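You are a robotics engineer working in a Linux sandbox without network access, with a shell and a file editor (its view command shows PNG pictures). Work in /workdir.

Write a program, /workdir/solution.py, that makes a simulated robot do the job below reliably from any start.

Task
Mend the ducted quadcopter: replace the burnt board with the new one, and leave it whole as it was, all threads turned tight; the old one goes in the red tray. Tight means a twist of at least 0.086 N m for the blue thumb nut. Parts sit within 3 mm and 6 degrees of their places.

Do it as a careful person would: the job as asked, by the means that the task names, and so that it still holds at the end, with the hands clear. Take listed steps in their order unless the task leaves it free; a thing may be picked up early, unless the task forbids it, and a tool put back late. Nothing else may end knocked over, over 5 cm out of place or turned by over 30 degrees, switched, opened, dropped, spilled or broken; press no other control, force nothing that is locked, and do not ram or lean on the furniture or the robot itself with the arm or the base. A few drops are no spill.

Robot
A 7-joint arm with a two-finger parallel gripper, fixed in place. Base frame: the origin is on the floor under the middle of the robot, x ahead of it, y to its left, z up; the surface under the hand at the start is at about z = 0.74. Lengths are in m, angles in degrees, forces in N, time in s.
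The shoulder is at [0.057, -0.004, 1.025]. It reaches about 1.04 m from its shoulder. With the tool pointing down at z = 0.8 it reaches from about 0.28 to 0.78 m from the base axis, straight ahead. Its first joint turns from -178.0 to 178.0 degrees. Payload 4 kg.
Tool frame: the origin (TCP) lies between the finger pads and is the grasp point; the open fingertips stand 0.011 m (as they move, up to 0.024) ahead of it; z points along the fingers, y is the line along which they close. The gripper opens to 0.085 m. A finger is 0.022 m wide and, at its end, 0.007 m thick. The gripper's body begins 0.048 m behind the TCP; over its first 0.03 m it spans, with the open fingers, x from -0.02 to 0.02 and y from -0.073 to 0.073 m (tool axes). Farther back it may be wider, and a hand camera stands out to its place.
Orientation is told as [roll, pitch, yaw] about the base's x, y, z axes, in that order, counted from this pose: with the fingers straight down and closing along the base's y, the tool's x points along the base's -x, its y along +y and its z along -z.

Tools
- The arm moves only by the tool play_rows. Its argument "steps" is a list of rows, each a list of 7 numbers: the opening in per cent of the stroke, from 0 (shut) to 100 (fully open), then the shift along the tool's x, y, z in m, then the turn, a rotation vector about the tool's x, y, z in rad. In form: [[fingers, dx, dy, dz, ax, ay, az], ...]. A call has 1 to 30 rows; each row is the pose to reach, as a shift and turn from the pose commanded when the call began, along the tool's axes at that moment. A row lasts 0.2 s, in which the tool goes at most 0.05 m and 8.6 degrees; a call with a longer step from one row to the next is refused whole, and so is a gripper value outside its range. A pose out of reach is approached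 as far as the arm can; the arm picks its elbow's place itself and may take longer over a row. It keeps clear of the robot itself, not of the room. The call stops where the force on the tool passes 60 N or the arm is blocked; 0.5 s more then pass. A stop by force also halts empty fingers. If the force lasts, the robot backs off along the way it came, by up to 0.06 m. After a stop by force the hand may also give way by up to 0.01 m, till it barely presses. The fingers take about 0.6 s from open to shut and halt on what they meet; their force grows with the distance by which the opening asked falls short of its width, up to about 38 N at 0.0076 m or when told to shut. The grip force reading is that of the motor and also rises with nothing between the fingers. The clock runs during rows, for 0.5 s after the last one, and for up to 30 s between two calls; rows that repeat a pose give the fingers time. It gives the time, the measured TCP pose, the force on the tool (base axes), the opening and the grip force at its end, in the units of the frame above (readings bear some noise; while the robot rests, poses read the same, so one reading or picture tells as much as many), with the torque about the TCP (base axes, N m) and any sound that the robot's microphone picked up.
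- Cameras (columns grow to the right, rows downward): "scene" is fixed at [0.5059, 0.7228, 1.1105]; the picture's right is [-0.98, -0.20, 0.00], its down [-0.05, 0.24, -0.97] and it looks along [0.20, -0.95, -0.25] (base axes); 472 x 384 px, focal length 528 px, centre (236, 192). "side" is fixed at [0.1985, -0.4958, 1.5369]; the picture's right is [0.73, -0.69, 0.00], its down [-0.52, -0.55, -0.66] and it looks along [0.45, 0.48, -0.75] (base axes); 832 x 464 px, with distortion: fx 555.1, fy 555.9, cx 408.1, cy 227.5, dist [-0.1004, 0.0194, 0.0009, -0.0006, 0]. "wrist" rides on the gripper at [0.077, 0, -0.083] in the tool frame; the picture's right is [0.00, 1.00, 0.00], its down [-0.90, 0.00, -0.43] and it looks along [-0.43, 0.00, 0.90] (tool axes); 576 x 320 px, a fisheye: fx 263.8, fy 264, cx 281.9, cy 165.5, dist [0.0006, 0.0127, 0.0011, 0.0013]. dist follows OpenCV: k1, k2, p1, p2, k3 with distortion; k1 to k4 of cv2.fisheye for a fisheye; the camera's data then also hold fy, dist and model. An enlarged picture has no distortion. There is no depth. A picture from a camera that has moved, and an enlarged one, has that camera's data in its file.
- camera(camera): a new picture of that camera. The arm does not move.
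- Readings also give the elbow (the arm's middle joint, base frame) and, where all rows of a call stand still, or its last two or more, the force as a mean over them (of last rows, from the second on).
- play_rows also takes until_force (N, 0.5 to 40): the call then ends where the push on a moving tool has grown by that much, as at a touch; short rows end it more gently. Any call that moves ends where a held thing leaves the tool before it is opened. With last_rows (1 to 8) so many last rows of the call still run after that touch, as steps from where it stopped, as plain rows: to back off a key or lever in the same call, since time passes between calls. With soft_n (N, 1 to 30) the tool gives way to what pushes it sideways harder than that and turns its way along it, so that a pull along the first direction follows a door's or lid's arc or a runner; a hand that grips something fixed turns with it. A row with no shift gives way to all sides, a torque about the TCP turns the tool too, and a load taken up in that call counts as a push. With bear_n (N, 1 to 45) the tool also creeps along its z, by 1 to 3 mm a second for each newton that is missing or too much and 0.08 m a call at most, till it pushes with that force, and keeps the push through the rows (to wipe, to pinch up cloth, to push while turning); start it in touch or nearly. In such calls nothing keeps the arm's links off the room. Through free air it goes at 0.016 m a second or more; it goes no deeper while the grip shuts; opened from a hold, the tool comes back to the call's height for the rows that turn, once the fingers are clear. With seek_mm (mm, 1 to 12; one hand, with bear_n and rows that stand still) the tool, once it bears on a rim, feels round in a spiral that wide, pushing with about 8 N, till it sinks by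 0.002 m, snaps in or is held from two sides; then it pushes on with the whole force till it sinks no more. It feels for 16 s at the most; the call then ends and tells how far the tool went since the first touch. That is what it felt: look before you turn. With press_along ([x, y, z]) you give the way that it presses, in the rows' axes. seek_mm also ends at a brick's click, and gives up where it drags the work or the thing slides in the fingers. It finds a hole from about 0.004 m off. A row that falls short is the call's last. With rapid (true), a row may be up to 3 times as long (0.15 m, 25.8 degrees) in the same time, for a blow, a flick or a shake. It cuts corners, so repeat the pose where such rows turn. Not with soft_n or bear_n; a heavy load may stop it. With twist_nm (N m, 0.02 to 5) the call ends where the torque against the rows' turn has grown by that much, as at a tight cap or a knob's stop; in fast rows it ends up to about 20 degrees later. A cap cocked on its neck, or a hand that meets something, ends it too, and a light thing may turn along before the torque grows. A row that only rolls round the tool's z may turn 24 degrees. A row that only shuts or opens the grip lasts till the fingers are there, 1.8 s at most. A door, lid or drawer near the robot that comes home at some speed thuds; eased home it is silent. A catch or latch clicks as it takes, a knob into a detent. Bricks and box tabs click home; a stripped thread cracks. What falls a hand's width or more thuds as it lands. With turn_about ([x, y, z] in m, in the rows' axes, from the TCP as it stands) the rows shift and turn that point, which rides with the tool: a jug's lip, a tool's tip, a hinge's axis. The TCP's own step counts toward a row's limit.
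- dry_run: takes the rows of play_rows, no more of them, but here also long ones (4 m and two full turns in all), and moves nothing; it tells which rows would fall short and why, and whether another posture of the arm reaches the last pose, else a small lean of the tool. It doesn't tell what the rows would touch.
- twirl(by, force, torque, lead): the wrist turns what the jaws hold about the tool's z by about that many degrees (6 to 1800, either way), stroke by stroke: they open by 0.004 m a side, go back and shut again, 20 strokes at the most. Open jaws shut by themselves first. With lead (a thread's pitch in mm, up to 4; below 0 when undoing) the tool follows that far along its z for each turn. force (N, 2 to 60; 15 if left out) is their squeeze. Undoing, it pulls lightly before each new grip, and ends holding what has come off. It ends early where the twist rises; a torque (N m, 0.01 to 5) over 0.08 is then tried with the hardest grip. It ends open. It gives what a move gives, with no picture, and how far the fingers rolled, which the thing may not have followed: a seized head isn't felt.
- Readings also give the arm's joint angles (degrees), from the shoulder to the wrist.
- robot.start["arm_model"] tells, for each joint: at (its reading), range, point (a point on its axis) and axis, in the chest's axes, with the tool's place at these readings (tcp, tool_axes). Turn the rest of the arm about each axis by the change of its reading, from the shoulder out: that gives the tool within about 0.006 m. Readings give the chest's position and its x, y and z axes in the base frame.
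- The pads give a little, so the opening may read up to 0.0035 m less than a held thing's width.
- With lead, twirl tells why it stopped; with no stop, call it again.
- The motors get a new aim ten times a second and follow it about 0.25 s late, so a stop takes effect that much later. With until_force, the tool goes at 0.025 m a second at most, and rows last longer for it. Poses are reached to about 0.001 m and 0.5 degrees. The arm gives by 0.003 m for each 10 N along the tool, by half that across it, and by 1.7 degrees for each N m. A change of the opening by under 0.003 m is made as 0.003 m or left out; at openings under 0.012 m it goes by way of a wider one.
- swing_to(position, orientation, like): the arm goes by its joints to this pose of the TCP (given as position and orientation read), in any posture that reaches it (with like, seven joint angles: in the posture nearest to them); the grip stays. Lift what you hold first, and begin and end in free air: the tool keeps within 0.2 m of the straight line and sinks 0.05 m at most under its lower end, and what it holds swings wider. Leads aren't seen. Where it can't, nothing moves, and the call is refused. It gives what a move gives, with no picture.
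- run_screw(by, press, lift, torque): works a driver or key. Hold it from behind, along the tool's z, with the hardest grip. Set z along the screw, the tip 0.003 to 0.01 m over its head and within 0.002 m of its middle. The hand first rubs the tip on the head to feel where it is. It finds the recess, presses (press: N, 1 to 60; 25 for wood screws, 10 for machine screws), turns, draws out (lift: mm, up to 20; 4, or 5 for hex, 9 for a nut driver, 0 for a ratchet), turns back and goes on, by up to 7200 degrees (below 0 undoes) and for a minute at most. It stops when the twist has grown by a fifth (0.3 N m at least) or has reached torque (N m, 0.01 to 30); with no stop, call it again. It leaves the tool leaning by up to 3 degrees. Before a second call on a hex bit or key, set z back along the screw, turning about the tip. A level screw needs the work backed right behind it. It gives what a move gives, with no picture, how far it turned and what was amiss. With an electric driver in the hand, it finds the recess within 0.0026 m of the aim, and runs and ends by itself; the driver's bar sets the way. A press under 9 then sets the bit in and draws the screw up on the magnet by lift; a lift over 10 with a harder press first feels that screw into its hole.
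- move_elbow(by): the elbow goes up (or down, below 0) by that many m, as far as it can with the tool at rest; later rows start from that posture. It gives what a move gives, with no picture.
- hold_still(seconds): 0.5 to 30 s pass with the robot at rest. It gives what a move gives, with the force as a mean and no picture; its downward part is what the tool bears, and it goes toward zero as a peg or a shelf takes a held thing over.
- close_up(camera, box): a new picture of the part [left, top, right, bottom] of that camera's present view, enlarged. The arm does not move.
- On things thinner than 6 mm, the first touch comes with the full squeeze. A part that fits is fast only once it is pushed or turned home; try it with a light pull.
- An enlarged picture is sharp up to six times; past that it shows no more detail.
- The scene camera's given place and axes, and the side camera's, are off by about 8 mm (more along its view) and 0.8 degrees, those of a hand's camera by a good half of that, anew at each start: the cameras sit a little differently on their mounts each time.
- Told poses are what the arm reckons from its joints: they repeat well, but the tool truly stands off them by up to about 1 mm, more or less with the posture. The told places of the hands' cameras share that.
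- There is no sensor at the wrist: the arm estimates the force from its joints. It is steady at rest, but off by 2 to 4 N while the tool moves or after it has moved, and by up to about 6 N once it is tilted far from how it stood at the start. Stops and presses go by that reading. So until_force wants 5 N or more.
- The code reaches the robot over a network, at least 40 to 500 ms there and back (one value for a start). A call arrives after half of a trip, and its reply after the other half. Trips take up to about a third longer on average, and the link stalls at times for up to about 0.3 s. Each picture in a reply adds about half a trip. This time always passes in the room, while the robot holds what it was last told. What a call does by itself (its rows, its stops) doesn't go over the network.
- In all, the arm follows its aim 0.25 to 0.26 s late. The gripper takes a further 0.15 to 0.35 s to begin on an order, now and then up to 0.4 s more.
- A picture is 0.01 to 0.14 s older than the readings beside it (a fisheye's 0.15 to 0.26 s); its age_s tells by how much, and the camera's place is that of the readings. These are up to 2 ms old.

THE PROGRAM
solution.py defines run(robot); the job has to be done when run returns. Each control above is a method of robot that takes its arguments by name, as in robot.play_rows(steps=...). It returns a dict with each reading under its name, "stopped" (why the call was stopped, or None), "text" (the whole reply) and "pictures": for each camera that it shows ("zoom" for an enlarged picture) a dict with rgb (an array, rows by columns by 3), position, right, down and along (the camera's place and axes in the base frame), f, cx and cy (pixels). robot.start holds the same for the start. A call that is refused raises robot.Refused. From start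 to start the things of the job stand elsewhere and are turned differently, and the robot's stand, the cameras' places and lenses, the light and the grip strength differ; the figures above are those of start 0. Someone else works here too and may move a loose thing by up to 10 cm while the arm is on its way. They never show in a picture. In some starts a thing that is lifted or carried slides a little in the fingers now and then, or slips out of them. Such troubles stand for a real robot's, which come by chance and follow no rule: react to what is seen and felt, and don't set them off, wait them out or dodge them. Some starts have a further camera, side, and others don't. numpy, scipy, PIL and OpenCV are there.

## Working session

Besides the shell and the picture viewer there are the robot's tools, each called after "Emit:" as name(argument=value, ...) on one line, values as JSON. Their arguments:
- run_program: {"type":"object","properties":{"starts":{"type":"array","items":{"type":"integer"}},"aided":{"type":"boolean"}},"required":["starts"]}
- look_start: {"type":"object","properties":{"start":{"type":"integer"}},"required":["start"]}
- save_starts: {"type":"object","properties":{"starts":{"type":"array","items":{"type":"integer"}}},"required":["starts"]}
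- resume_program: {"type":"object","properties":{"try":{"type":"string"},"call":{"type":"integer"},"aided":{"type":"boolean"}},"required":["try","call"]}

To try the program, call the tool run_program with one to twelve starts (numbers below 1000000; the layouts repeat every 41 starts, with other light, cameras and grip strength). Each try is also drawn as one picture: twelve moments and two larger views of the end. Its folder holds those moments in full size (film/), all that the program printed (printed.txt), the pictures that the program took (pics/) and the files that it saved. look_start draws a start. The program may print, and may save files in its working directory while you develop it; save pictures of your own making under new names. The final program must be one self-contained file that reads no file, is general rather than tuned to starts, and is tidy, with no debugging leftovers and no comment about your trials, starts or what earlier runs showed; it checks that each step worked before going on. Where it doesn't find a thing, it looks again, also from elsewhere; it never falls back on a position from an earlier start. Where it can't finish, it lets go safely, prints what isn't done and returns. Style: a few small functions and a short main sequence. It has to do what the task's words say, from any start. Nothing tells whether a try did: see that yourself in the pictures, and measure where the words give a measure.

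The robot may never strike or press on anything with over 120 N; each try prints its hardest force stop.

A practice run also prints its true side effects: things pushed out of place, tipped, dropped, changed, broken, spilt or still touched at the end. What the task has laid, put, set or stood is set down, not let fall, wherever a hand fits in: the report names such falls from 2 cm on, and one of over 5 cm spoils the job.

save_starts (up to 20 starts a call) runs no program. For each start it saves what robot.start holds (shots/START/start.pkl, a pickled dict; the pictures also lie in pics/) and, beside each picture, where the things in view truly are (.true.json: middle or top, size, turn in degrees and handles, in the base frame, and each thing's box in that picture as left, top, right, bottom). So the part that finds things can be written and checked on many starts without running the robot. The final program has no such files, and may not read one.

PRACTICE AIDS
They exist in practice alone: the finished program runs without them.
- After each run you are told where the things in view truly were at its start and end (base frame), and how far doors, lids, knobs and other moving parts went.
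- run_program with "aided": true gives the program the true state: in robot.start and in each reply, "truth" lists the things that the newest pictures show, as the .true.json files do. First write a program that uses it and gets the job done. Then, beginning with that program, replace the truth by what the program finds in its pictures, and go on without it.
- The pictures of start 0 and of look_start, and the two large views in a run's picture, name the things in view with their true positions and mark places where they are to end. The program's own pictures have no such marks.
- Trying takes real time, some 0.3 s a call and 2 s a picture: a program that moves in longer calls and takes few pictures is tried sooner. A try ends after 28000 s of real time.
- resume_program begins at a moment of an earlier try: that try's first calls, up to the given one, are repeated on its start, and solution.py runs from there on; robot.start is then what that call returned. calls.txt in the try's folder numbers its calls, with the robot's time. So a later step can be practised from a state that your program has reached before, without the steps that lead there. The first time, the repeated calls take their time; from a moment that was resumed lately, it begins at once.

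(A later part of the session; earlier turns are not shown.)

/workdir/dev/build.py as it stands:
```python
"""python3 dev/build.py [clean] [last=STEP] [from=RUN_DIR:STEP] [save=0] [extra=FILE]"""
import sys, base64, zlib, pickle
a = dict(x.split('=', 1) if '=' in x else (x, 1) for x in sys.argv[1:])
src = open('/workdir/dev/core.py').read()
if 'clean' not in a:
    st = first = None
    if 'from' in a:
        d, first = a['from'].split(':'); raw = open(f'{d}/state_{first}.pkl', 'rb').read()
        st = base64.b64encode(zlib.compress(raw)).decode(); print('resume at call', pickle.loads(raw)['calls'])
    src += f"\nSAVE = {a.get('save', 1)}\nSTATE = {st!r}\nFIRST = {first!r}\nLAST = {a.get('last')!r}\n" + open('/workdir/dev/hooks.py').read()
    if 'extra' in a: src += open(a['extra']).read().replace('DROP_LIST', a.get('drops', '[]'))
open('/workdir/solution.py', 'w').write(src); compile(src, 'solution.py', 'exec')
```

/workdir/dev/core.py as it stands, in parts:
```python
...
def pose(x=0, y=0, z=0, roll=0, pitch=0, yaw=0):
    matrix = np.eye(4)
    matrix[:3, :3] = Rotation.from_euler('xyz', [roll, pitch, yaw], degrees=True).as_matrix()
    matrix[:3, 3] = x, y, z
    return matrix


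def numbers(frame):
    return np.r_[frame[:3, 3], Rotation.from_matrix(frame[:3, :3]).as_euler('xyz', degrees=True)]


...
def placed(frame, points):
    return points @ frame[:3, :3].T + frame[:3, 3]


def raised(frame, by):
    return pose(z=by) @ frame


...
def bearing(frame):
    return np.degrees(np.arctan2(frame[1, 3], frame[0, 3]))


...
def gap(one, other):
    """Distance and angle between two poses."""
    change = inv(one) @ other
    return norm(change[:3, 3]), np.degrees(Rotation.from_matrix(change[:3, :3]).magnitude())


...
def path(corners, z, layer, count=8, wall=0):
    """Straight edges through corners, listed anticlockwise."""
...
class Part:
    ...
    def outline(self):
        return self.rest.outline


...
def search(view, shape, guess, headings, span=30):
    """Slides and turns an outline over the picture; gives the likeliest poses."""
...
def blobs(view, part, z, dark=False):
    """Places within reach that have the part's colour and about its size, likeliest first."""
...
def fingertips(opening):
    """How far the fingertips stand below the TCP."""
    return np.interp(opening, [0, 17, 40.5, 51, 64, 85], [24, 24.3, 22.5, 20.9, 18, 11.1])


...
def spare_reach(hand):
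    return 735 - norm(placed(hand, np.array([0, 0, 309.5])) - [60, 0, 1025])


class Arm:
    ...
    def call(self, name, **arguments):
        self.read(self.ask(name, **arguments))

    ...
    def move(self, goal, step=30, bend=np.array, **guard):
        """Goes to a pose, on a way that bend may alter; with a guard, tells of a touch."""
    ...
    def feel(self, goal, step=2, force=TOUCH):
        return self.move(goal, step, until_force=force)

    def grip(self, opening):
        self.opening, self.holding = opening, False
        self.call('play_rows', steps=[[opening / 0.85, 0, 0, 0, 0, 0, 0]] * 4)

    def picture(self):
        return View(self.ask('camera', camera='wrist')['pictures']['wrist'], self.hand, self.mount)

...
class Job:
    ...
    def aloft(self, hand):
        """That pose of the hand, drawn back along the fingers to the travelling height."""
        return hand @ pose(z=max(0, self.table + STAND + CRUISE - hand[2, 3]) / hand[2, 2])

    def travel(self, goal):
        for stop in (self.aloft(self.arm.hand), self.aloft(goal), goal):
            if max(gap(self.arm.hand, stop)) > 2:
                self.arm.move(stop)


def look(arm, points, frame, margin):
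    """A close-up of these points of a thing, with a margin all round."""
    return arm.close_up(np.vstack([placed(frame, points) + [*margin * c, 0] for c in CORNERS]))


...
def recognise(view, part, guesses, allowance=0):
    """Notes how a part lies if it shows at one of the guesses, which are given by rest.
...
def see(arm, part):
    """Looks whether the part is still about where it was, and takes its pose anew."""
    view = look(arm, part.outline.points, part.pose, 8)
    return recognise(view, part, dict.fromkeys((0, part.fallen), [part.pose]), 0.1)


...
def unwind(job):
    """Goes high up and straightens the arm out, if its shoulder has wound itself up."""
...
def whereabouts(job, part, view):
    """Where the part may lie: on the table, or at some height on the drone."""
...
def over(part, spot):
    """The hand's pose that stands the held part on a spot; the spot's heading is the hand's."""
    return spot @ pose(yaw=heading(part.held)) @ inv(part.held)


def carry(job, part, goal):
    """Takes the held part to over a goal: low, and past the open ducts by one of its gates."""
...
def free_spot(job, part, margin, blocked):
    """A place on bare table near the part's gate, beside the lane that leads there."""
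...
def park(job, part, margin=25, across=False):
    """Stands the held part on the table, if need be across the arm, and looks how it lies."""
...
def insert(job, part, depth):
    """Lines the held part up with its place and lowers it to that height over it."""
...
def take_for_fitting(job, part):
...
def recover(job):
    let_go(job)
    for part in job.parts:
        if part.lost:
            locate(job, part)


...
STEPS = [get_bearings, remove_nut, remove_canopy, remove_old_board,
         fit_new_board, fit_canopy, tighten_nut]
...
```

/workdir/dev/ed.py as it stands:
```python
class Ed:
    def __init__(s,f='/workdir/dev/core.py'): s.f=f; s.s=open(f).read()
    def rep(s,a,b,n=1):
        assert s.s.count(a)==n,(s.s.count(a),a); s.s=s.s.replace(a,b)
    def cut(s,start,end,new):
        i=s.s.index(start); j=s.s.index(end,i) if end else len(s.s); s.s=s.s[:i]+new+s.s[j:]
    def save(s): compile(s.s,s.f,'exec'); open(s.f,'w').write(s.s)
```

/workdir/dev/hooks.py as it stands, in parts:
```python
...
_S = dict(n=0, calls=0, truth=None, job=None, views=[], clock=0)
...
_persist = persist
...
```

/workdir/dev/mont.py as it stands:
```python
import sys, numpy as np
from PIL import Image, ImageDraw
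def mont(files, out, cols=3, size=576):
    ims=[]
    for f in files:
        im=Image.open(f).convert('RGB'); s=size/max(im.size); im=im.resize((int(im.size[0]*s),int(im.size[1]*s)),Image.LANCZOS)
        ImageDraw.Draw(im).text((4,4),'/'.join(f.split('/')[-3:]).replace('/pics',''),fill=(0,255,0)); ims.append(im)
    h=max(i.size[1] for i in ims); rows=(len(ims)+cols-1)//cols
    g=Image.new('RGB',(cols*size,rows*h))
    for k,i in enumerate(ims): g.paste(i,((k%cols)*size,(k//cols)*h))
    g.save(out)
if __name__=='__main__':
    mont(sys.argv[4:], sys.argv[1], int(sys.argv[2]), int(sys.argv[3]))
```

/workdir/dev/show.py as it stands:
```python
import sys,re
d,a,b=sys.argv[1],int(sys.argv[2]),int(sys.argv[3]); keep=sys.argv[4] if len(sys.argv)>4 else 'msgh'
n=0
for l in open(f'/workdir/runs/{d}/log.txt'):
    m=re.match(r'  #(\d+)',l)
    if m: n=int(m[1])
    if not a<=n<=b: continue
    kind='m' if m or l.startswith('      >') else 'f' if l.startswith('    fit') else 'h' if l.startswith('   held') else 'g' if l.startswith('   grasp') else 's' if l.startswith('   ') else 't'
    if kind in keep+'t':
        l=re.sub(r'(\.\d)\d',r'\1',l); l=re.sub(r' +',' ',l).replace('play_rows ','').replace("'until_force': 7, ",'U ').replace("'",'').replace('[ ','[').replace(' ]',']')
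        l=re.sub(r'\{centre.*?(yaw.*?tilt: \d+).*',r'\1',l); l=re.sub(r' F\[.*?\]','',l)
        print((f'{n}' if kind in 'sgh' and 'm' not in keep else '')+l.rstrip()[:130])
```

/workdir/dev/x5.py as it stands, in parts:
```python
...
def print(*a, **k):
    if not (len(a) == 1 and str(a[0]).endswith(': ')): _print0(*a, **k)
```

```bash
cd /workdir && r=runs/036_start37; ls $r/o*.jpg | sed 's/.*\///' | tr '\n' ' ' | cut -c1-700; echo; python3 dev/mont.py /tmp/m.png 3 440 $r/o044.jpg $r/o051.jpg $r/o100.jpg $r/o143.jpg $r/o1351.jpg $r/o1362.jpg || ls $r/o13[56]*.jpg $r/o1[034]?.jpg
```

```text
o004.jpg o005.jpg o007.jpg o009.jpg o011.jpg o013.jpg o022.jpg o024.jpg o031.jpg o043.jpg o044.jpg o045.jpg o046.jpg o047.jpg o050.jpg o051.jpg o052.jpg o053.jpg o054.jpg o055.jpg o058.jpg o059.jpg o060.jpg o061.jpg o062.jpg o063.jpg o064.jpg o065.jpg o066.jpg o069.jpg o070.jpg o071.jpg o072.jpg o073.jpg o074.jpg o075.jpg o076.jpg o077.jpg o078.jpg o079.jpg o082.jpg o083.jpg o084.jpg o085.jpg o086.jpg o087.jpg o090.jpg o091.jpg o092.jpg o093.jpg o094.jpg o095.jpg o096.jpg o097.jpg o098.jpg o1000.jpg o1001.jpg o1002.jpg o1003.jpg o1004.jpg o1005.jpg o1006.jpg o1007.jpg o101.jpg o1011.jpg o1012.jpg o1013.jpg o1014.jpg o1015.jpg o1016.jpg o102.jpg o1020.jpg o1022.jpg o1023.jpg o1024.jpg o1025.j

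runs/036_start37/o101.jpg
runs/036_start37/o102.jpg
runs/036_start37/o103.jpg
runs/036_start37/o104.jpg
runs/036_start37/o105.jpg
runs/036_start37/o108.jpg
runs/036_start37/o130.jpg
runs/036_start37/o131.jpg
runs/036_start37/o132.jpg
runs/036_start37/o133.jpg
runs/036_start37/o134.jpg
runs/036_start37/o135.jpg
runs/036_start37/o135.jpg
runs/036_start37/o1351.jpg
runs/036_start37/o1353.jpg
runs/036_start37/o1354.jpg
runs/036_start37/o1355.jpg
runs/036_start37/o1356.jpg
runs/036_start37/o1357.jpg
runs/036_start37/o1362.jpg
runs/036_start37/o1364.jpg
runs/036_start37/o138.jpg
runs/036_start37/o139.jpg
runs/036_start37/o140.jpg
runs/036_start37/o141.jpg
runs/036_start37/o144.jpg
runs/036_start37/o146.jpg
runs/036_start37/o147.jpg
runs/036_start37/o148.jpg
runs/036_start37/o149.jpgTraceback (most recent call last):
  File "/workdir/dev/mont.py", line 13, in <module>
    mont(sys.argv[4:], sys.argv[1], int(sys.argv[2]), int(sys.argv[3]))
    ~~~~^^^^^^^^^^^^^^^^^^^^^^^^^^^^^^^^^^^^^^^^^^^^^^^^^^^^^^^^^^^^^^^
  File "/workdir/dev/mont.py", line 6, in mont
    im=Image.open(f).convert('RGB'); s=size/max(im.size); im=im.resize((int(im.size[0]*s),int(im.size[1]*s)),Image.LANCZOS)
       ~~~~~~~~~~^^^
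    fp = builtins.open(filename, "rb")
FileNotFoundError: [Errno 2] No such file or directory: 'runs/036_start37/o100.jpg'
```

```bash
cd /workdir && r=runs/036_start37; python3 dev/mont.py /tmp/m.png 3 440 $r/o044.jpg $r/o051.jpg $r/o098.jpg $r/o101.jpg $r/o135.jpg $r/o1362.jpg && echo ok
```

```text
ok
```

View /tmp/m.png

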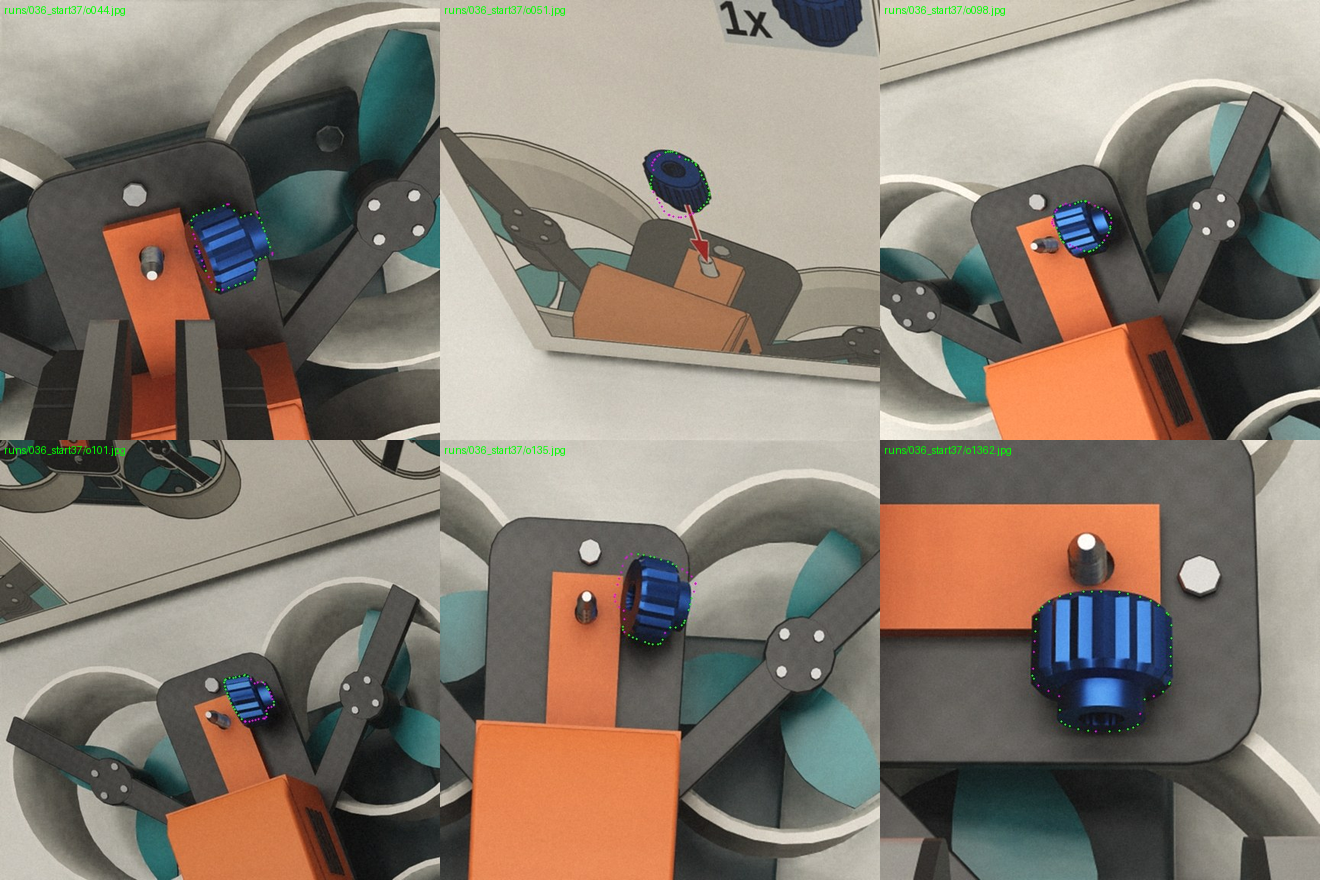

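```bash
cd /workdir && python3 - <<'E'
import sys; sys.path.insert(0,'dev')
from ed import Ed
e=Ed()
# A: no full turn across the seam
e.rep("""    around, *rest = ends[0] + share * (ends[1] - ends[0])
""","""    change = ends[1] - ends[0]
    if abs(change[-1]) > 345:
        change[-1] -= np.copysign(360, change[-1])
    around, *rest = ends[0] + share * change
""")
# C: inner reach limit
e.rep('''def spare_reach(hand):
    return 735 - norm(placed(hand, np.array([0, 0, 309.5])) - [60, 0, 1025])
''','''def spare_reach(hand):
    """How far the wrist may yet go before the arm is stretched out or folded up."""
    span = norm(placed(hand, np.array([0, 0, 309.5])) - [60, 0, 1025])
    return min(735 - span, span - 255)
''')
e.rep("""        spot = spot @ pose(yaw=bearing(spot) + roll)
        carry(job, part, over(part, spot))
""","""        spot = max((spot @ pose(yaw=bearing(spot) + turn) for turn in (roll, 90, -90)),
                   key=lambda turned: min(8, spare_reach(over(part, turned))))
        carry(job, part, over(part, spot))
""")
# B: two views for the nut on the drone
e.cut("def spot(arm, part, guess):","def see(arm, part):",'''def spot(arm, part, guess, sure=False):
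    """Looks for the part round a rough place, however it lies.
    Where it is sure to be, the best of its fallen outlines will do."""
    view = look(arm, np.array([[0, 0, 0], [0, 0, part.width]]), guess, part.radius + 25)
    guesses = [(fallen, search(view, rest.outline, guess, rest.headings))
               for fallen, rest in enumerate(part.rests)]
    return (recognise(view, part, dict(guesses))
            or sure and recognise(view, part, dict(guesses[1:]), 0.35))


''')
e.rep('''def locate(job, part):
    """Seeks a part from where the hand is, and then from several places high up."""
''','''def near_drone(job, place):
    return norm((place - job.drone)[:2, 3]) < 125


def spot_on_drone(job, part):
    """Looks for a small part on the drone; views from two sides tell how high it lies."""
    views = []
    for side in (70, -70):
        job.travel(job.drone @ pose(-20, side, 130))
        views.append(job.arm.picture())
    pairs = [pair for height in range(16, 84, 2)
             for pair in product(*(blobs(view, part, job.table + height) for view in views))
             if near_drone(job, pair[0]) and gap(*pair)[0] < 4]
    if not pairs:
        return False
    return spot(job.arm, part, min(pairs, key=lambda pair: gap(*pair)[0])[0], sure=True)


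def locate(job, part):
    """Seeks a part from where the hand is, and then from several places high up."""
    if part is job.nut and near_drone(job, part.pose) and spot_on_drone(job, part):
        return
''')
e.rep("""        for guess in blobs(view, part, job.table + height):
            if norm((guess - job.drone)[:2, 3]) < 125:
                yield guess
""","""        yield from (at for at in blobs(view, part, job.table + height) if near_drone(job, at))
""")
# move near_drone before whereabouts
nd='''def near_drone(job, place):
    return norm((place - job.drone)[:2, 3]) < 125


'''
e.rep(nd,''); e.rep("def whereabouts(job, part, view):",nd+"def whereabouts(job, part, view):")
# D: flat tabs are no obstacle
e.rep("""        local, size = placed(inv(other.pose), points), abs(other.outline.points).max(0)
        gaps.append((abs(local) - size).max(1))
""","""        bulk = other.outline.points[other.outline.points[:, 2] > 5]
        gaps.append((abs(placed(inv(other.pose), points)) - abs(bulk).max(0)).max(1))
""")
# E: fallback of let_go
e.cut("def let_go(job):","    arm.grip(min(85, arm.width + 8))",'''def lower_anyhow(job, part):
    """Brings the held part down onto bare table with the hand upright, however it then lies."""
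    spot = free_spot(job, part, 25, [])
    hand = spot @ pose(z=fingertips(part.width), yaw=bearing(spot))
    job.travel(job.aloft(hand))
    job.arm.feel(hand)


def let_go(job):
    """Sets down whatever is held and lifts the hand clear."""
    arm = job.arm
    for part in job.parts:
        for put_down in (park, lower_anyhow):
            if part.held is not None and arm.holding:
                with suppress(Trouble):
                    unwind(job)
                    put_down(job, part)
        if part.held is not None:
            part.pose, part.held, part.lost = arm.hand @ part.held, None, True
''')
e.save()
E
diff dev/core_v5.py dev/core.py | head -150; cat runs/036_start37/calls.txt | sed -n 36,44p
```

```text
94c94,97
<     around, *rest = ends[0] + share * (ends[1] - ends[0])
---
>     change = ends[1] - ends[0]
>     if abs(change[-1]) > 345:
>         change[-1] -= np.copysign(360, change[-1])
>     around, *rest = ends[0] + share * change
418c421,423
<     return 735 - norm(placed(hand, np.array([0, 0, 309.5])) - [60, 0, 1025])
---
>     """How far the wrist may yet go before the arm is stretched out or folded up."""
>     span = norm(placed(hand, np.array([0, 0, 309.5])) - [60, 0, 1025])
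>     return min(735 - span, span - 255)
567,568c572,574
< def spot(arm, part, guess):
<     """Looks for the part round a rough place, however it lies."""
---
> def spot(arm, part, guess, sure=False):
>     """Looks for the part round a rough place, however it lies.
>     Where it is sure to be, the best of its fallen outlines will do."""
570,571c576,579
<     guesses = [search(view, rest.outline, guess, rest.headings) for rest in part.rests]
<     return recognise(view, part, dict(enumerate(guesses)))
---
>     guesses = [(fallen, search(view, rest.outline, guess, rest.headings))
>                for fallen, rest in enumerate(part.rests)]
>     return (recognise(view, part, dict(guesses))
>             or sure and recognise(view, part, dict(guesses[1:]), 0.35))
603a612,615
> def near_drone(job, place):
>     return norm((place - job.drone)[:2, 3]) < 125
> 
> 
608,610c620
<         for guess in blobs(view, part, job.table + height):
<             if norm((guess - job.drone)[:2, 3]) < 125:
<                 yield guess
---
>         yield from (at for at in blobs(view, part, job.table + height) if near_drone(job, at))
616a627,640
> def spot_on_drone(job, part):
>     """Looks for a small part on the drone; views from two sides tell how high it lies."""
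>     views = []
>     for side in (70, -70):
>         job.travel(job.drone @ pose(-20, side, 130))
>         views.append(job.arm.picture())
>     pairs = [pair for height in range(16, 84, 2)
>              for pair in product(*(blobs(view, part, job.table + height) for view in views))
>              if near_drone(job, pair[0]) and gap(*pair)[0] < 4]
>     if not pairs:
>         return False
>     return spot(job.arm, part, min(pairs, key=lambda pair: gap(*pair)[0])[0], sure=True)
> 
> 
618a643,644
>     if part is job.nut and near_drone(job, part.pose) and spot_on_drone(job, part):
>         return
716,717c742,743
<         local, size = placed(inv(other.pose), points), abs(other.outline.points).max(0)
<         gaps.append((abs(local) - size).max(1))
---
>         bulk = other.outline.points[other.outline.points[:, 2] > 5]
>         gaps.append((abs(placed(inv(other.pose), points)) - abs(bulk).max(0)).max(1))
907c933,934
<         spot = spot @ pose(yaw=bearing(spot) + roll)
---
>         spot = max((spot @ pose(yaw=bearing(spot) + turn) for turn in (roll, 90, -90)),
>                    key=lambda turned: min(8, spare_reach(over(part, turned))))
1077a1105,1112
> def lower_anyhow(job, part):
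>     """Brings the held part down onto bare table with the hand upright, however it then lies."""
>     spot = free_spot(job, part, 25, [])
>     hand = spot @ pose(z=fingertips(part.width), yaw=bearing(spot))
>     job.travel(job.aloft(hand))
>     job.arm.feel(hand)
> 
> 
1082,1085c1117,1122
<         if part.held is not None and arm.holding:
<             unwind(job)
<             park(job, part)
<         elif part.held is not None:
---
>         for put_down in (park, lower_anyhow):
>             if part.held is not None and arm.holding:
>                 with suppress(Trouble):
>                     unwind(job)
>                     put_down(job, part)
>         if part.held is not None:
36 266.6 s twirl
37 268.0 s play_rows
38 273.0 s play_rows
39 274.7 s play_rows
40 276.5 s play_rows
41 277.3 s play_rows
42 277.4 s camera
43 277.7 s close_up
44 278.7 s close_up
```

```bash
cd /workdir && cat > dev/x7.py <<'E'

# ---- begin right after the nut has slipped
_persist7 = persist
def persist(job, step):
    if step is remove_nut and not _S.get('did7'):
        _S['did7'] = 1; _S['calls'] = 39
        job.nut.held = pose(z=-5.7 - fingertips(job.nut.width)); job.arm.holding = False; job.arm.opening = 0
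        recover(job)
    return _persist7(job, step)
E
python3 dev/build.py from=runs/036_start37:remove_nut extra=dev/x7.py
```

```text
resume at call 26
```

Emit:
resume_program(try="036_start37", call=39, aided=true)

```text
start 37: the program ran to its end; ended at 1227 s after 545 calls; force stops 0; side effects: none; picture: runs/037_start37/film.png
truly, at the start (base frame, m): new board middle [0.489, 0.072, 0.744], turned 87.0 degrees; orange canopy middle [0.613, 0.035, 0.802], turned -90.0 degrees; blue thumb nut middle [0.672, 0.035, 0.797], turned -90.0 degrees; red tray top [0.57, -0.215, 0.743], turned -90.0 degrees; antistatic pad middle [0.56, 0.255, 0.744], turned -90.0 degrees
truly, at the end (base frame, m): new board middle [0.61, 0.036, 0.791], turned -90.0 degrees; orange canopy middle [0.613, 0.035, 0.802], turned -90.0 degrees; blue thumb nut middle [0.672, 0.035, 0.797], turned 26.0 degrees; burnt board middle [0.569, -0.214, 0.748], turned -90.0 degrees; red tray top [0.57, -0.215, 0.743], turned -90.0 degrees; antistatic pad middle [0.56, 0.255, 0.744], turned -90.0 degrees; red tray middle [0.57, -0.215, 0.752], turned -90.0 degrees; leaflet middle [0.845, 0.031, 0.873], turned -92.0 degrees
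[#109] remove_nut: the nut cannot be gripped
[#173] remove_nut: the nut cannot be gripped
[#236] remove_nut: the nut cannot be gripped
[#299] remove_nut: the nut cannot be gripped
[#362] remove_nut: the nut cannot be gripped
[#584] The quadcopter is mended.
```

```bash
cd /workdir && python3 dev/show.py 037_start37 39 75 msgh | cut -c1-150; echo ......; python3 dev/show.py 037_start37 355 440 sgh | cut -c1-150
```

```text
 #40 t277 {n: 4, g: 8} -> [61.8 -0.0 57.5 -0.6 0.6 -14.5] w7.9 g0 j[6, 52, 6, 63, -5, 66, -15]
 #41 t277 {n: 1, g: 8} -> [61.3 -0.2 68.4 -0.7 0.6 -14.5] w7.9 g0 j[6, 51, 6, 63, -4, 67, -15]
 #42 t279 {n: 5, g: 8} -> [-19.1 70.1 129.8 -0.1 -0.3 0.0] w7.9 g0 j[12, 37, 2, 78, -1, 64, -10]
 #44 t281 {n: 5, g: 8} -> [-20.7 -70.9 129.2 0.3 0.2 0.0] w7.9 g0 j[-3, 36, 2, 80, -2, 64, 6]
 nut NOT seen rest0 yaw: -172.0, tilt: 72
 nut seen rest2 [671.6 20.7 782.9 0. 0. 89.1] yaw: -172.0, tilt: 72
===== remove_nut after call 46 cpu 4
 grasp nut [0. 0. 25.7 0. 0. -90.] clear -0.7 reach 107.5 twist -3
 #47 t286 {n: 4, g: 8} -> [64.1 -13.8 68.3 -0.3 0. -1.1] w7.9 g0 j[3, 51, 3, 63, -2, 66, -2]
 #48 t288 {n: 4, g: 26} -> [63.3 -13.7 67.7 -0.2 0. -1.1] w26.0 g0 j[3, 51, 3, 63, -2, 66, -2]
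 nut NOT seen rest2 yaw: -172.0, tilt: 72
 #50 t290 {n: 5, g: 26} -> [-20.6 69.5 130.9 0. 0. 0.1] w26.0 g0 j[12, 37, 2, 78, -2, 65, -10]
 #52 t292 {n: 5, g: 26} -> [-20.3 -70.5 129.7 0.3 0.2 0.1] w26.0 g0 j[-3, 36, 3, 80, -2, 64, 6]
 nut NOT seen rest2 yaw: -172.0, tilt: 72
 nut seen rest2 [671.7 21.1 778.9 0. 0. 89.5] yaw: -172.0, tilt: 72
 grasp nut [0. 0. 25.7 0. 0. -90.] clear -4.7 reach 107.5 twist -2
 #55 t298 {n: 4, g: 26} -> [63.9 -13.7 67.1 -0.2 0. -0.3] w26.0 g0 j[3, 51, 3, 63, -2, 66, -1]
 #56 t299 {n: 4, g: 26} -> [64.1 -13.7 67.6 -0.1 -0.1 -0.4] w26.0 g0 j[3, 51, 3, 63, -2, 66, -1]
 nut NOT seen rest2 yaw: -172.0, tilt: 72
 #58 t301 {n: 5, g: 26} -> [-20.3 70.3 130.5 -0.3 -0.3 -0.3] w26.0 g0 j[13, 37, 3, 78, -2, 64, -10]
 #60 t303 {n: 5, g: 26} -> [-19.4 -70.0 128.5 0.2 0.3 0.0] w26.0 g0 j[-2, 36, 3, 80, -2, 64, 6]
 nut NOT seen rest2 yaw: -172.0, tilt: 72
 nut seen rest2 [672.0 20.4 782.9 0. 0. 88.4] yaw: -172.0, tilt: 72
 grasp nut [0. 0. 25.7 0. 0. -90.] clear -0.7 reach 107.2 twist -3
 #63 t309 {n: 4, g: 26} -> [63.3 -15.6 69.5 0.1 0.1 -1.5] w26.0 g0 j[3, 50, 4, 63, -3, 66, -1]
 #64 t311 {n: 4, g: 26} -> [63.0 -13.7 68.3 0.1 0.1 -1.4] w26.0 g0 j[3, 51, 4, 63, -3, 66, -2]
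 nut NOT seen rest2 yaw: -172.0, tilt: 72
 #66 t313 {n: 5, g: 26} -> [-20.3 69.5 129.8 -0.1 -0.4 -0.0] w26.0 g0 j[13, 37, 3, 79, -2, 64, -10]
 #68 t314 {n: 5, g: 26} -> [-19.4 -70.4 130.1 -0.1 0.1 0.1] w26.0 g0 j[-2, 36, 3, 80, -2, 64, 6]
 nut NOT seen rest2 yaw: -172.0, tilt: 72
 nut seen rest2 [672.1 21.3 778.9 0. 0. 89.6] yaw: -172.0, tilt: 72
 grasp nut [0. 0. 25.7 0. 0. 0.] clear -4.7 reach 107.0 twist 88
 #71 t321 {n: 12, g: 26} -> [63.0 -13.9 67.5 0.4 0. 89.5] w26.0 g0 j[-6, 52, -18, 62, 15, 68, 78]
 #72 t323 {n: 4, g: 26} -> [62.9 -13.6 67.9 0.4 -0.1 89.3] w26.0 g0 j[-6, 52, -18, 62, 15, 68, 78]
 nut NOT seen rest2 yaw: -172.0, tilt: 72
 #74 t326 {n: 12, g: 26} -> [-20.5 69.5 129.3 -0.1 -0.3 0.1] w26.0 g0 j[13, 37, 3, 79, -2, 64, -10]
......
357 nut NOT seen rest2 yaw: -172.0, tilt: 71
359 nut NOT seen rest2 yaw: -172.0, tilt: 71
remove_nut: the nut cannot be gripped
364 grasp nut [0. 0. 25.7 0. 0. -90.] clear -2.7 reach 106.9 twist -3
366 nut NOT seen rest2 yaw: -172.0, tilt: 71
370 nut NOT seen rest2 yaw: -172.0, tilt: 71
370 nut seen rest1 [672.1 20.1 786.9 0. 0. 93.1] yaw: -172.0, tilt: 71
370 grasp nut [0. 0. 25.7 0. 0. 0.] clear -5.3 reach 107.1 twist 91
374 nut seen rest1 [672.0 19.3 786.9 0. 0. 88.6] yaw: -172.0, tilt: 71
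376 nut seen rest1 [672.0 19.5 786.9 0. 0. 88.6] yaw: -172.0, tilt: 71
381 held [-0.4 0.4 -26.8 0.3 0.1 0.2] was [-0.4 0.4 -26.8 0.3 0.1 0.2] NOT seen
385 held [-0.4 0.4 -26.8 0.3 0.1 0.2] was [-0.4 0.4 -26.8 0.3 0.1 0.2] NOT seen
388 nut NOT seen rest1 yaw: 88.0, tilt: 90
388 nut seen rest2 [471.2 -22.0 738.9 0. 0. -2.0] yaw: 88.0, tilt: 90
===== remove_canopy after call 391 cpu 116
388 grasp canopy [0. 0. 24.9 0. 0. 0.] clear 5.8 reach 167.9 twist -3
393 canopy seen rest0 [609.4 34.9 785.2 0. 0. 0.0] yaw: -90.0, tilt: 0
395 canopy seen rest0 [609.4 35.1 784.8 0. 0. 0.0] yaw: -90.0, tilt: 0
400 held [0.3 0.3 -24.8 -0.0 0.2 -0.0] was [0.4 0.7 -24.6 -0. 0.2 -0.0]
405 held [0.1 0.0 -25.3 -0.0 0.2 0.0] was [0.3 0.3 -24.8 -0.0 0.2 -0.0]
409 canopy seen rest0 [354.0 113.7 737.6 0. 0. 17.7] yaw: -72.0, tilt: 0
===== remove_old_board after call 410 cpu 117
409 grasp burnt board [0. 0. 23.5 0. 0. 0.] clear 4.5 reach 167.9 twist -3
412 burnt board seen rest0 [608.9 34.9 785.9 0. 0. -0.0] yaw: -90.0, tilt: 0
414 burnt board seen rest0 [608.5 34.6 785.9 0. 0. 0.1] yaw: -90.0, tilt: 0
419 held [-0.3 0.1 -24.1 0.1 0.0 0.1] was [-0.6 0.0 -23.8 0.1 0.1 -0.1]
423 tray seen rest0 [568.0 -213.6 738.9 0. 0. -0.1] {top: [0.5, -0.25, 0.73], yaw: -90.0}
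425 held [-0.2 0.1 -24.0 0.1 0.1 0.1] was [-0.3 0.1 -24.1 0.1 0.0 0.1]
429 burnt board seen rest0 [567.7 -213.7 742.3 0. 0. 0.0] yaw: -90.0, tilt: 0
===== fit_new_board after call 430 cpu 117
429 grasp new board [7. -0. 23.5 0. 0. 180.] clear 12.2 reach 194.5 twist -11
432 new board seen rest0 [487.8 71.6 738.8 0. 0. 177.1] yaw: 87.0, tilt: 0
434 new board NOT seen rest0 yaw: 87.0, tilt: 0
434 new board NOT seen rest0 yaw: 87.0, tilt: 0
434 new board NOT seen rest0 yaw: 87.0, tilt: 0
434 new board NOT seen rest0 yaw: 87.0, tilt: 0
434 new board NOT seen rest0 yaw: 87.0, tilt: 0
```

```bash
cd /workdir && python3 - <<'E'
import sys; sys.path.insert(0,'dev')
from ed import Ed
e=Ed()
e.cut("def spot_on_drone(job, part):","def locate(job, part):",'''def spot_on_drone(job, part):
    """Looks for a small part on the drone; views from two sides tell how high it lies."""
    views = []
    for side in (70, -70):
        job.travel(job.drone @ pose(-20, side, 130))
        views.append(job.arm.picture())
    below_top = 4
    pairs = [pair for z in job.drone[2, 3] + np.arange(-27, 28, 9)
             for pair in product(*(blobs(view, part, z - below_top) for view in views))
             if near_drone(job, pair[0]) and gap(*pair)[0] < 5]
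    if not pairs:
        return False
    guess, _ = min(pairs, key=lambda pair: gap(*pair)[0])
    return spot(job.arm, part, raised(guess, below_top), sure=True)


''')
e.save()
E
python3 dev/show.py 037_start37 429 470 msgh | cut -c1-140 | uniq | head -50; python3 dev/build.py from=runs/036_start37:remove_nut extra=dev/x7.py last=remove_nut
```

```text
 #429 t805 {n: 6, g: 48} -> [-40.3 -248.9 68.0 -0.2 -0.3 -0.0] w48.8 g0 j[-20, 43, 6, 80, -4, 57, 26]
 burnt board seen rest0 [567.7 -213.7 742.3 0. 0. 0.0] yaw: -90.0, tilt: 0
===== fit_new_board after call 430 cpu 117
 grasp new board [7. -0. 23.5 0. 0. 180.] clear 12.2 reach 194.5 twist -11
 #431 t808 {n: 11, g: 48} -> [-126.8 36.6 68.7 -0.2 0. -2.7] w48.8 g0 j[14, 30, 6, 106, -4, 44, -9]
 #432 t810 {n: 4, g: 48} -> [-126.8 36.6 68.7 -0.1 0.1 -2.7] w48.8 g0 j[14, 30, 6, 106, -4, 44, -9]
 new board seen rest0 [487.8 71.6 738.8 0. 0. 177.1] yaw: 87.0, tilt: 0
 #434 t813 {U n: 13, g: 48} -> [-128.1 37.1 5.6 -0.1 0.1 -2.7] w48.8 g0 j[13, 37, 5, 109, -5, 34, -8]
 new board NOT seen rest0 yaw: 87.0, tilt: 0
 #441 t819 {n: 3, g: 48} -> [-128.1 36.8 68.1 0.2 -0.1 -2.7] w48.8 g0 j[13, 30, 5, 107, -4, 44, -8]
 #442 t821 {n: 8, g: 48} -> [-9.7 -0.9 254.3 0. -14.9 3.2] w48.8 g0 j[7, 22, 5, 82, -2, 61, 2]
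 new board seen rest0 [487.6 72. 739.0 0. 0. 177.1] yaw: 87.0, tilt: 0
 grasp new board [0. 0. 23.5 0. 0. 180.] clear 6.3 reach 200.1 twist -11
 #445 t824 {n: 8, g: 48} -> [-120.9 38.3 67.4 -0.1 0.2 -2.8] w48.8 g0 j[13, 31, 5, 105, -4, 45, -9]
 #446 t826 {n: 4, g: 48} -> [-121.5 37.6 67.7 0. 0.2 -2.8] w48.8 g0 j[13, 30, 5, 105, -4, 45, -9]
 new board seen rest0 [487.5 71.9 738.9 0. 0. 177.1] yaw: 87.0, tilt: 0
 #448 t829 {U n: 13, g: 48} -> [-120.9 37. 5.0 0. 0.3 -2.8] w48.8 g0 j[13, 38, 5, 108, -6, 35, -7]
 new board NOT seen rest0 yaw: 87.0, tilt: 0
 #450 t831 {U n: 4, g: 48} -> [-121.1 37. -11.1 0. -0.4 -2.8] w48.8 g0 j[13, 39, 5, 109, -6, 32, -7]
 #451 t833 {U n: 7, g: 48} -> [-121.1 36.7 -23.3 0. 0. -2.8] w48.8 g0 j[12, 41, 5, 109, -6, 30, -7]
 #452 t834 {n: 4, g: 0} -> [-121.1 36.8 -22.2 0. -0.1 -2.8] w40.0 g39 j[12, 41, 5, 109, -6, 30, -7]
 #453 t836 {U n: 4, g: 0} -> [-127.1 34.0 -21.2 0. 0. -2.8] w40.0 g38 j[12, 40, 5, 110, -6, 30, -6]
 #454 t839 {n: 13, g: 0} -> [-127.3 33.6 28.8 0. -0.1 -2.8] w40.0 g39 j[13, 34, 6, 109, -5, 38, -7]
 held [-0.1 0.1 -24.5 0.0 -0.1 -179.8] was [-0.2 0.0 -24.5 -0. -0.1 -179.9]
 #456 t840 {n: 1, g: 0} -> [-127.5 33.4 42.1 0. -0.1 -2.8] w40.0 g38 j[13, 32, 6, 108, -5, 40, -8]
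 #457 t843 {n: 12, g: 0} -> [-217.7 -58.9 15.5 0. -0.2 86.3] w40.0 g39 j[-19, 30, -19, 126, 21, 27, 70]
 #458 t845 {U n: 6, g: 0} -> [-218.7 -58.7 -10.3 0. -0.3 86.7] w40.0 g39 j[-16, 34, -16, 128, 24, 22, 68]
 held [-0.1 0.1 -24.5 0.0 -0.2 -179.8] was [-0.1 0.1 -24.5 0.0 -0.1 -179.8]
 #460 t848 {U n: 12, g: 0} -> [-218.6 -59.5 -22.0 0.1 -0.3 86.7] w40.0 g39 j[-15, 35, -14, 128, 25, 19, 67]
 > stopped in row 10: the force on the tool changed by as much as was asked; the commanded pose now lies on the rows line, as far 
 #461 t850 {n: 4, g: 48} -> [-218.6 -59.6 -22.0 0. -0.3 86.7] w48.8 g0 j[-15, 35, -14, 128, 25, 19, 67]
 #462 t852 {n: 7, g: 48} -> [-218.2 -59.7 68.4 -0.1 -0.2 86.7] w48.8 g0 j[-24, 23, -25, 123, 16, 37, 75]
 new board seen rest0 [390.3 -24.6 738.9 0. 0. -93.1] yaw: 177.0, tilt: 0
 grasp new board [0. 0. 23.5 0. 0. 0.] clear 26.7 reach 104.0 twist -90
 #464 t857 {n: 22, g: 48} -> [-219.6 -59.2 67.2 -0.2 -0.1 -78.5] w48.8 g0 j[11, 21, 20, 124, -11, 36, -62]
 #465 t858 {n: 2, g: 48} -> [-217.7 -59.9 68.5 -0.1 -0.1 -92.8] w48.8 g0 j[14, 21, 23, 124, -14, 37, -74]
 #466 t859 {n: 4, g: 48} -> [-217.8 -60.0 68.3 -0.1 -0.1 -92.7] w48.8 g0 j[14, 21, 23, 124, -14, 37, -74]
 new board seen rest0 [389.8 -24.4 739.0 0. 0. -93.2] yaw: 177.0, tilt: 0
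 #468 t863 {U n: 13, g: 48} -> [-219.0 -59.0 6.0 -0.3 -0.1 -93.2] w48.8 g0 j[9, 30, 18, 128, -21, 25, -68]
 new board seen rest0 [389.7 -23.7 738.8 0. 0. -93.2] yaw: 177.0, tilt: 0
 #470 t864 {U n: 4, g: 48} -> [-218.9 -58.9 -11.9 0.1 0.3 -93.2] w48.8 g0 j[6, 33, 14, 129, -23, 21, -66]
resume at call 26
```

Emit:
resume_program(try="036_start37", call=39, aided=true)

```text
start 37: the program ran to its end; ended at 611 s after 165 calls; force stops 0; side effects: none; picture: runs/038_start37/film.png
truly, at the start (base frame, m): new board middle [0.489, 0.072, 0.744], turned 87.0 degrees; orange canopy middle [0.613, 0.035, 0.802], turned -90.0 degrees; blue thumb nut middle [0.672, 0.035, 0.797], turned -90.0 degrees; red tray top [0.57, -0.215, 0.743], turned -90.0 degrees; antistatic pad middle [0.56, 0.255, 0.744], turned -90.0 degrees
truly, at the end (base frame, m): new board middle [0.489, 0.072, 0.744], turned 87.0 degrees; orange canopy middle [0.613, 0.035, 0.802], turned -90.0 degrees; blue thumb nut middle [0.469, -0.024, 0.748], turned 177.0 degrees; red tray top [0.57, -0.215, 0.743], turned -90.0 degrees; antistatic pad middle [0.56, 0.255, 0.744], turned -90.0 degrees; red tray middle [0.57, -0.215, 0.752], turned -90.0 degrees; leaflet middle [0.845, 0.031, 0.873], turned -92.0 degrees
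[#61] remove_nut: the part slipped out of the fingers
[#204] The quadcopter is mended.
```

```bash
cd /workdir && python3 dev/show.py 038_start37 39 204 sgh | cut -c1-140 | uniq -c | head -60;  python3 dev/show.py 038_start37 54 66 m | cut -c1-140
```

```text
      1 44 nut seen rest0 [670.7 36.0 793.7 0. 0. 2.9] yaw: 111.0, tilt: 0
      1 ===== remove_nut after call 46 cpu 2
      1 56 held [0.7 0.1 -25.5 0.1 -0.3 0.0] was [0. 0. -29.9 0. 0. 0.]
      1 remove_nut: the part slipped out of the fingers
      8 63 nut NOT seen rest0 yaw: 104.0, tilt: 90
      2 73 nut NOT seen rest0 yaw: 104.0, tilt: 90
      9 77 nut NOT seen rest0 yaw: 104.0, tilt: 90
     10 88 nut NOT seen rest0 yaw: 104.0, tilt: 90
      6 100 nut NOT seen rest0 yaw: 104.0, tilt: 90
      6 109 nut NOT seen rest0 yaw: 104.0, tilt: 90
      1 117 nut seen rest2 [501.5 -33.1 738.8 0. 0. 14.3] yaw: 104.0, tilt: 90
      1 117 grasp nut [0. 0. 25.7 0. 0. 0.] clear -3.7 reach 208.8 twist 18
      5 121 nut NOT seen rest2 yaw: 104.0, tilt: 90
      5 128 nut NOT seen rest2 yaw: 104.0, tilt: 90
      7 135 nut NOT seen rest2 yaw: 104.0, tilt: 90
      9 144 nut NOT seen rest2 yaw: 104.0, tilt: 90
      5 155 nut NOT seen rest2 yaw: 104.0, tilt: 90
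      6 162 nut NOT seen rest2 yaw: 104.0, tilt: 90
      1 170 nut seen rest2 [501.9 -33.2 738.8 0. 0. 14.2] yaw: 104.0, tilt: 90
      1 170 grasp nut [0. 0. 25.7 0. 0. 0.] clear -4.0 reach 209.2 twist 18
      1 174 nut NOT seen rest2 yaw: 104.0, tilt: 90
      1 176 nut NOT seen rest2 yaw: 104.0, tilt: 90
      1 179 grasp nut [-12.1 0. 28.0 0. -30. 0.] clear -2.3 reach 10.6 twist 19
      1 182 nut seen rest2 [502.2 -31.3 738.8 0. 0. 14.6] yaw: 104.0, tilt: 90
      1 184 nut seen rest2 [502.0 -31.5 738.8 0. 0. 14.8] yaw: 104.0, tilt: 90
      1 190 held [-4.0 -0.1 -30.9 0.3 30.2 0.0] was [-4.0 -0.1 -30.9 0.3 30.2 0.0] NOT seen
      1 193 held [-4.0 -0.1 -30.9 0.3 30.2 0.0] was [-4.0 -0.1 -30.9 0.3 30.2 0.0] NOT seen
      1 196 nut seen rest2 [468.6 -20.8 738.8 0. 0. 87.5] yaw: 177.0, tilt: 90
      1 ===== let_go after call 197 cpu 53
      1 The quadcopter is mended.
 #54 t444 twirl {by: -1440, lead: -0.8, force: 35} -> [62.2 -0.2 38.6 -0.1 0.4 75.0] w18.0 g39 j[-4, 54, -16, 65, 14, 63, 63]
 > fingers rolled: -691.0
 > strokes: 8
 > stopped: it has come off its thread and is still held
 #55 t446 {n: 4, g: 0} -> [62.1 -0.2 38.4 -0.1 0.4 75.0] w18.0 g38 j[-4, 54, -16, 65, 14, 63, 63]
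 #56 t447 {n: 6, g: 0} -> [62.2 -1.1 55.3 -0.1 0.4 75.0] w18.0 g39 j[-4, 53, -16, 64, 14, 65, 63]
 #58 t448 {n: 1, g: 0} -> [62.3 -1.1 49.2 -0.1 0.4 75.0] w18.0 g39 j[-4, 53, -16, 64, 14, 65, 63]
 #59 t451 {n: 7, g: 0} -> [-130.9 -0.8 30.8 -0.2 0.5 75.0] w18.0 g39 j[-6, 34, -16, 109, 16, 38, 56]
 #60 t453 {n: 11, g: 0} -> [-140.0 -55.5 30.3 -0.1 0.2 -2.3] w18.0 g39 j[0, 32, 4, 112, -4, 36, 4]
 #61 t455 {U n: 8, g: 0} -> [-141.2 -56.0 -2.5 -0.1 0.5 -2.5] w0.0 g28 j[0, 36, 4, 113, -4, 31, 5]
 > stopped in row 7: the held thing left the tool; the commanded pose is now the measured one
remove_nut: the part slipped out of the fingers
 #62 t457 {n: 4, g: 8} -> [-141.2 -56.0 -2.5 -0.1 0.4 -2.5] w7.9 g0 j[0, 36, 4, 113, -4, 31, 5]
 #63 t458 {n: 3, g: 8} -> [-140.5 -56.4 68.4 -0.1 0.4 -2.5] w7.9 g0 j[0, 28, 5, 110, -3, 43, 4]
```

```bash
cd /workdir && cat > dev/x8.py <<'E'

# ---- nut drops round the stud
CFG = DROP_LIST
def _truth(job, part):
    t = [t for c in ('side', 'scene', 'wrist') if c in job.arm.robot.start['pictures'] or c == 'wrist'
         for t in job.arm.robot.camera(camera=c).get('truth') or [] if t['name'].endswith(part.name)]
    return t[0] if t else None
def _drop(job, part, rng):
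    arm = job.arm
    x, y, z = 62 + rng.uniform(-14, 4), rng.uniform(-5, 5), rng.uniform(15, 26)
    hand = over(part, job.drone @ pose(x, y, z, yaw=rng.uniform(-40, 40)))
    job.travel(job.aloft(hand)); arm.move(hand)
    arm.holding = False; arm.call('play_rows', steps=[[(part.width + 16) / 0.85, 0, 0, 0, 0, 0, 0]] * 2); arm.robot.hold_still(seconds=1)
    t = _truth(job, part)
    print(f'DROP {x:.0f} {y:.0f} {z:.0f}:', t and (numbers(inv(job.drone) @ pose(*1000 * np.array(t['centre'])))[:3].round().astype(int).tolist(), t['tilt']))
    arm.opening = part.width + 16
def trials(job):
    part = job.nut; rng = np.random.default_rng(int(abs(job.new.pose[1, 3]) * 1000) + CFG.get('seed', 0))
    def drop(job):
        take_for_fitting(job, part); _drop(job, part, rng)
    for k in range(CFG.get('n', 6)):
        _persist(job, drop); _persist(job, recover)
    _persist(job, lambda job: (take_for_fitting(job, part), park(job, part)))
_persist_outer = persist
def persist(job, step):
    return step(job) if step is trials else _persist_outer(job, step)
STEPS[2:] = [trials]
TRIES = CFG.get('tries', 4)
E
python3 dev/build.py extra=dev/x8.py "drops=dict(n=5)"
```

```text
(no output)
```

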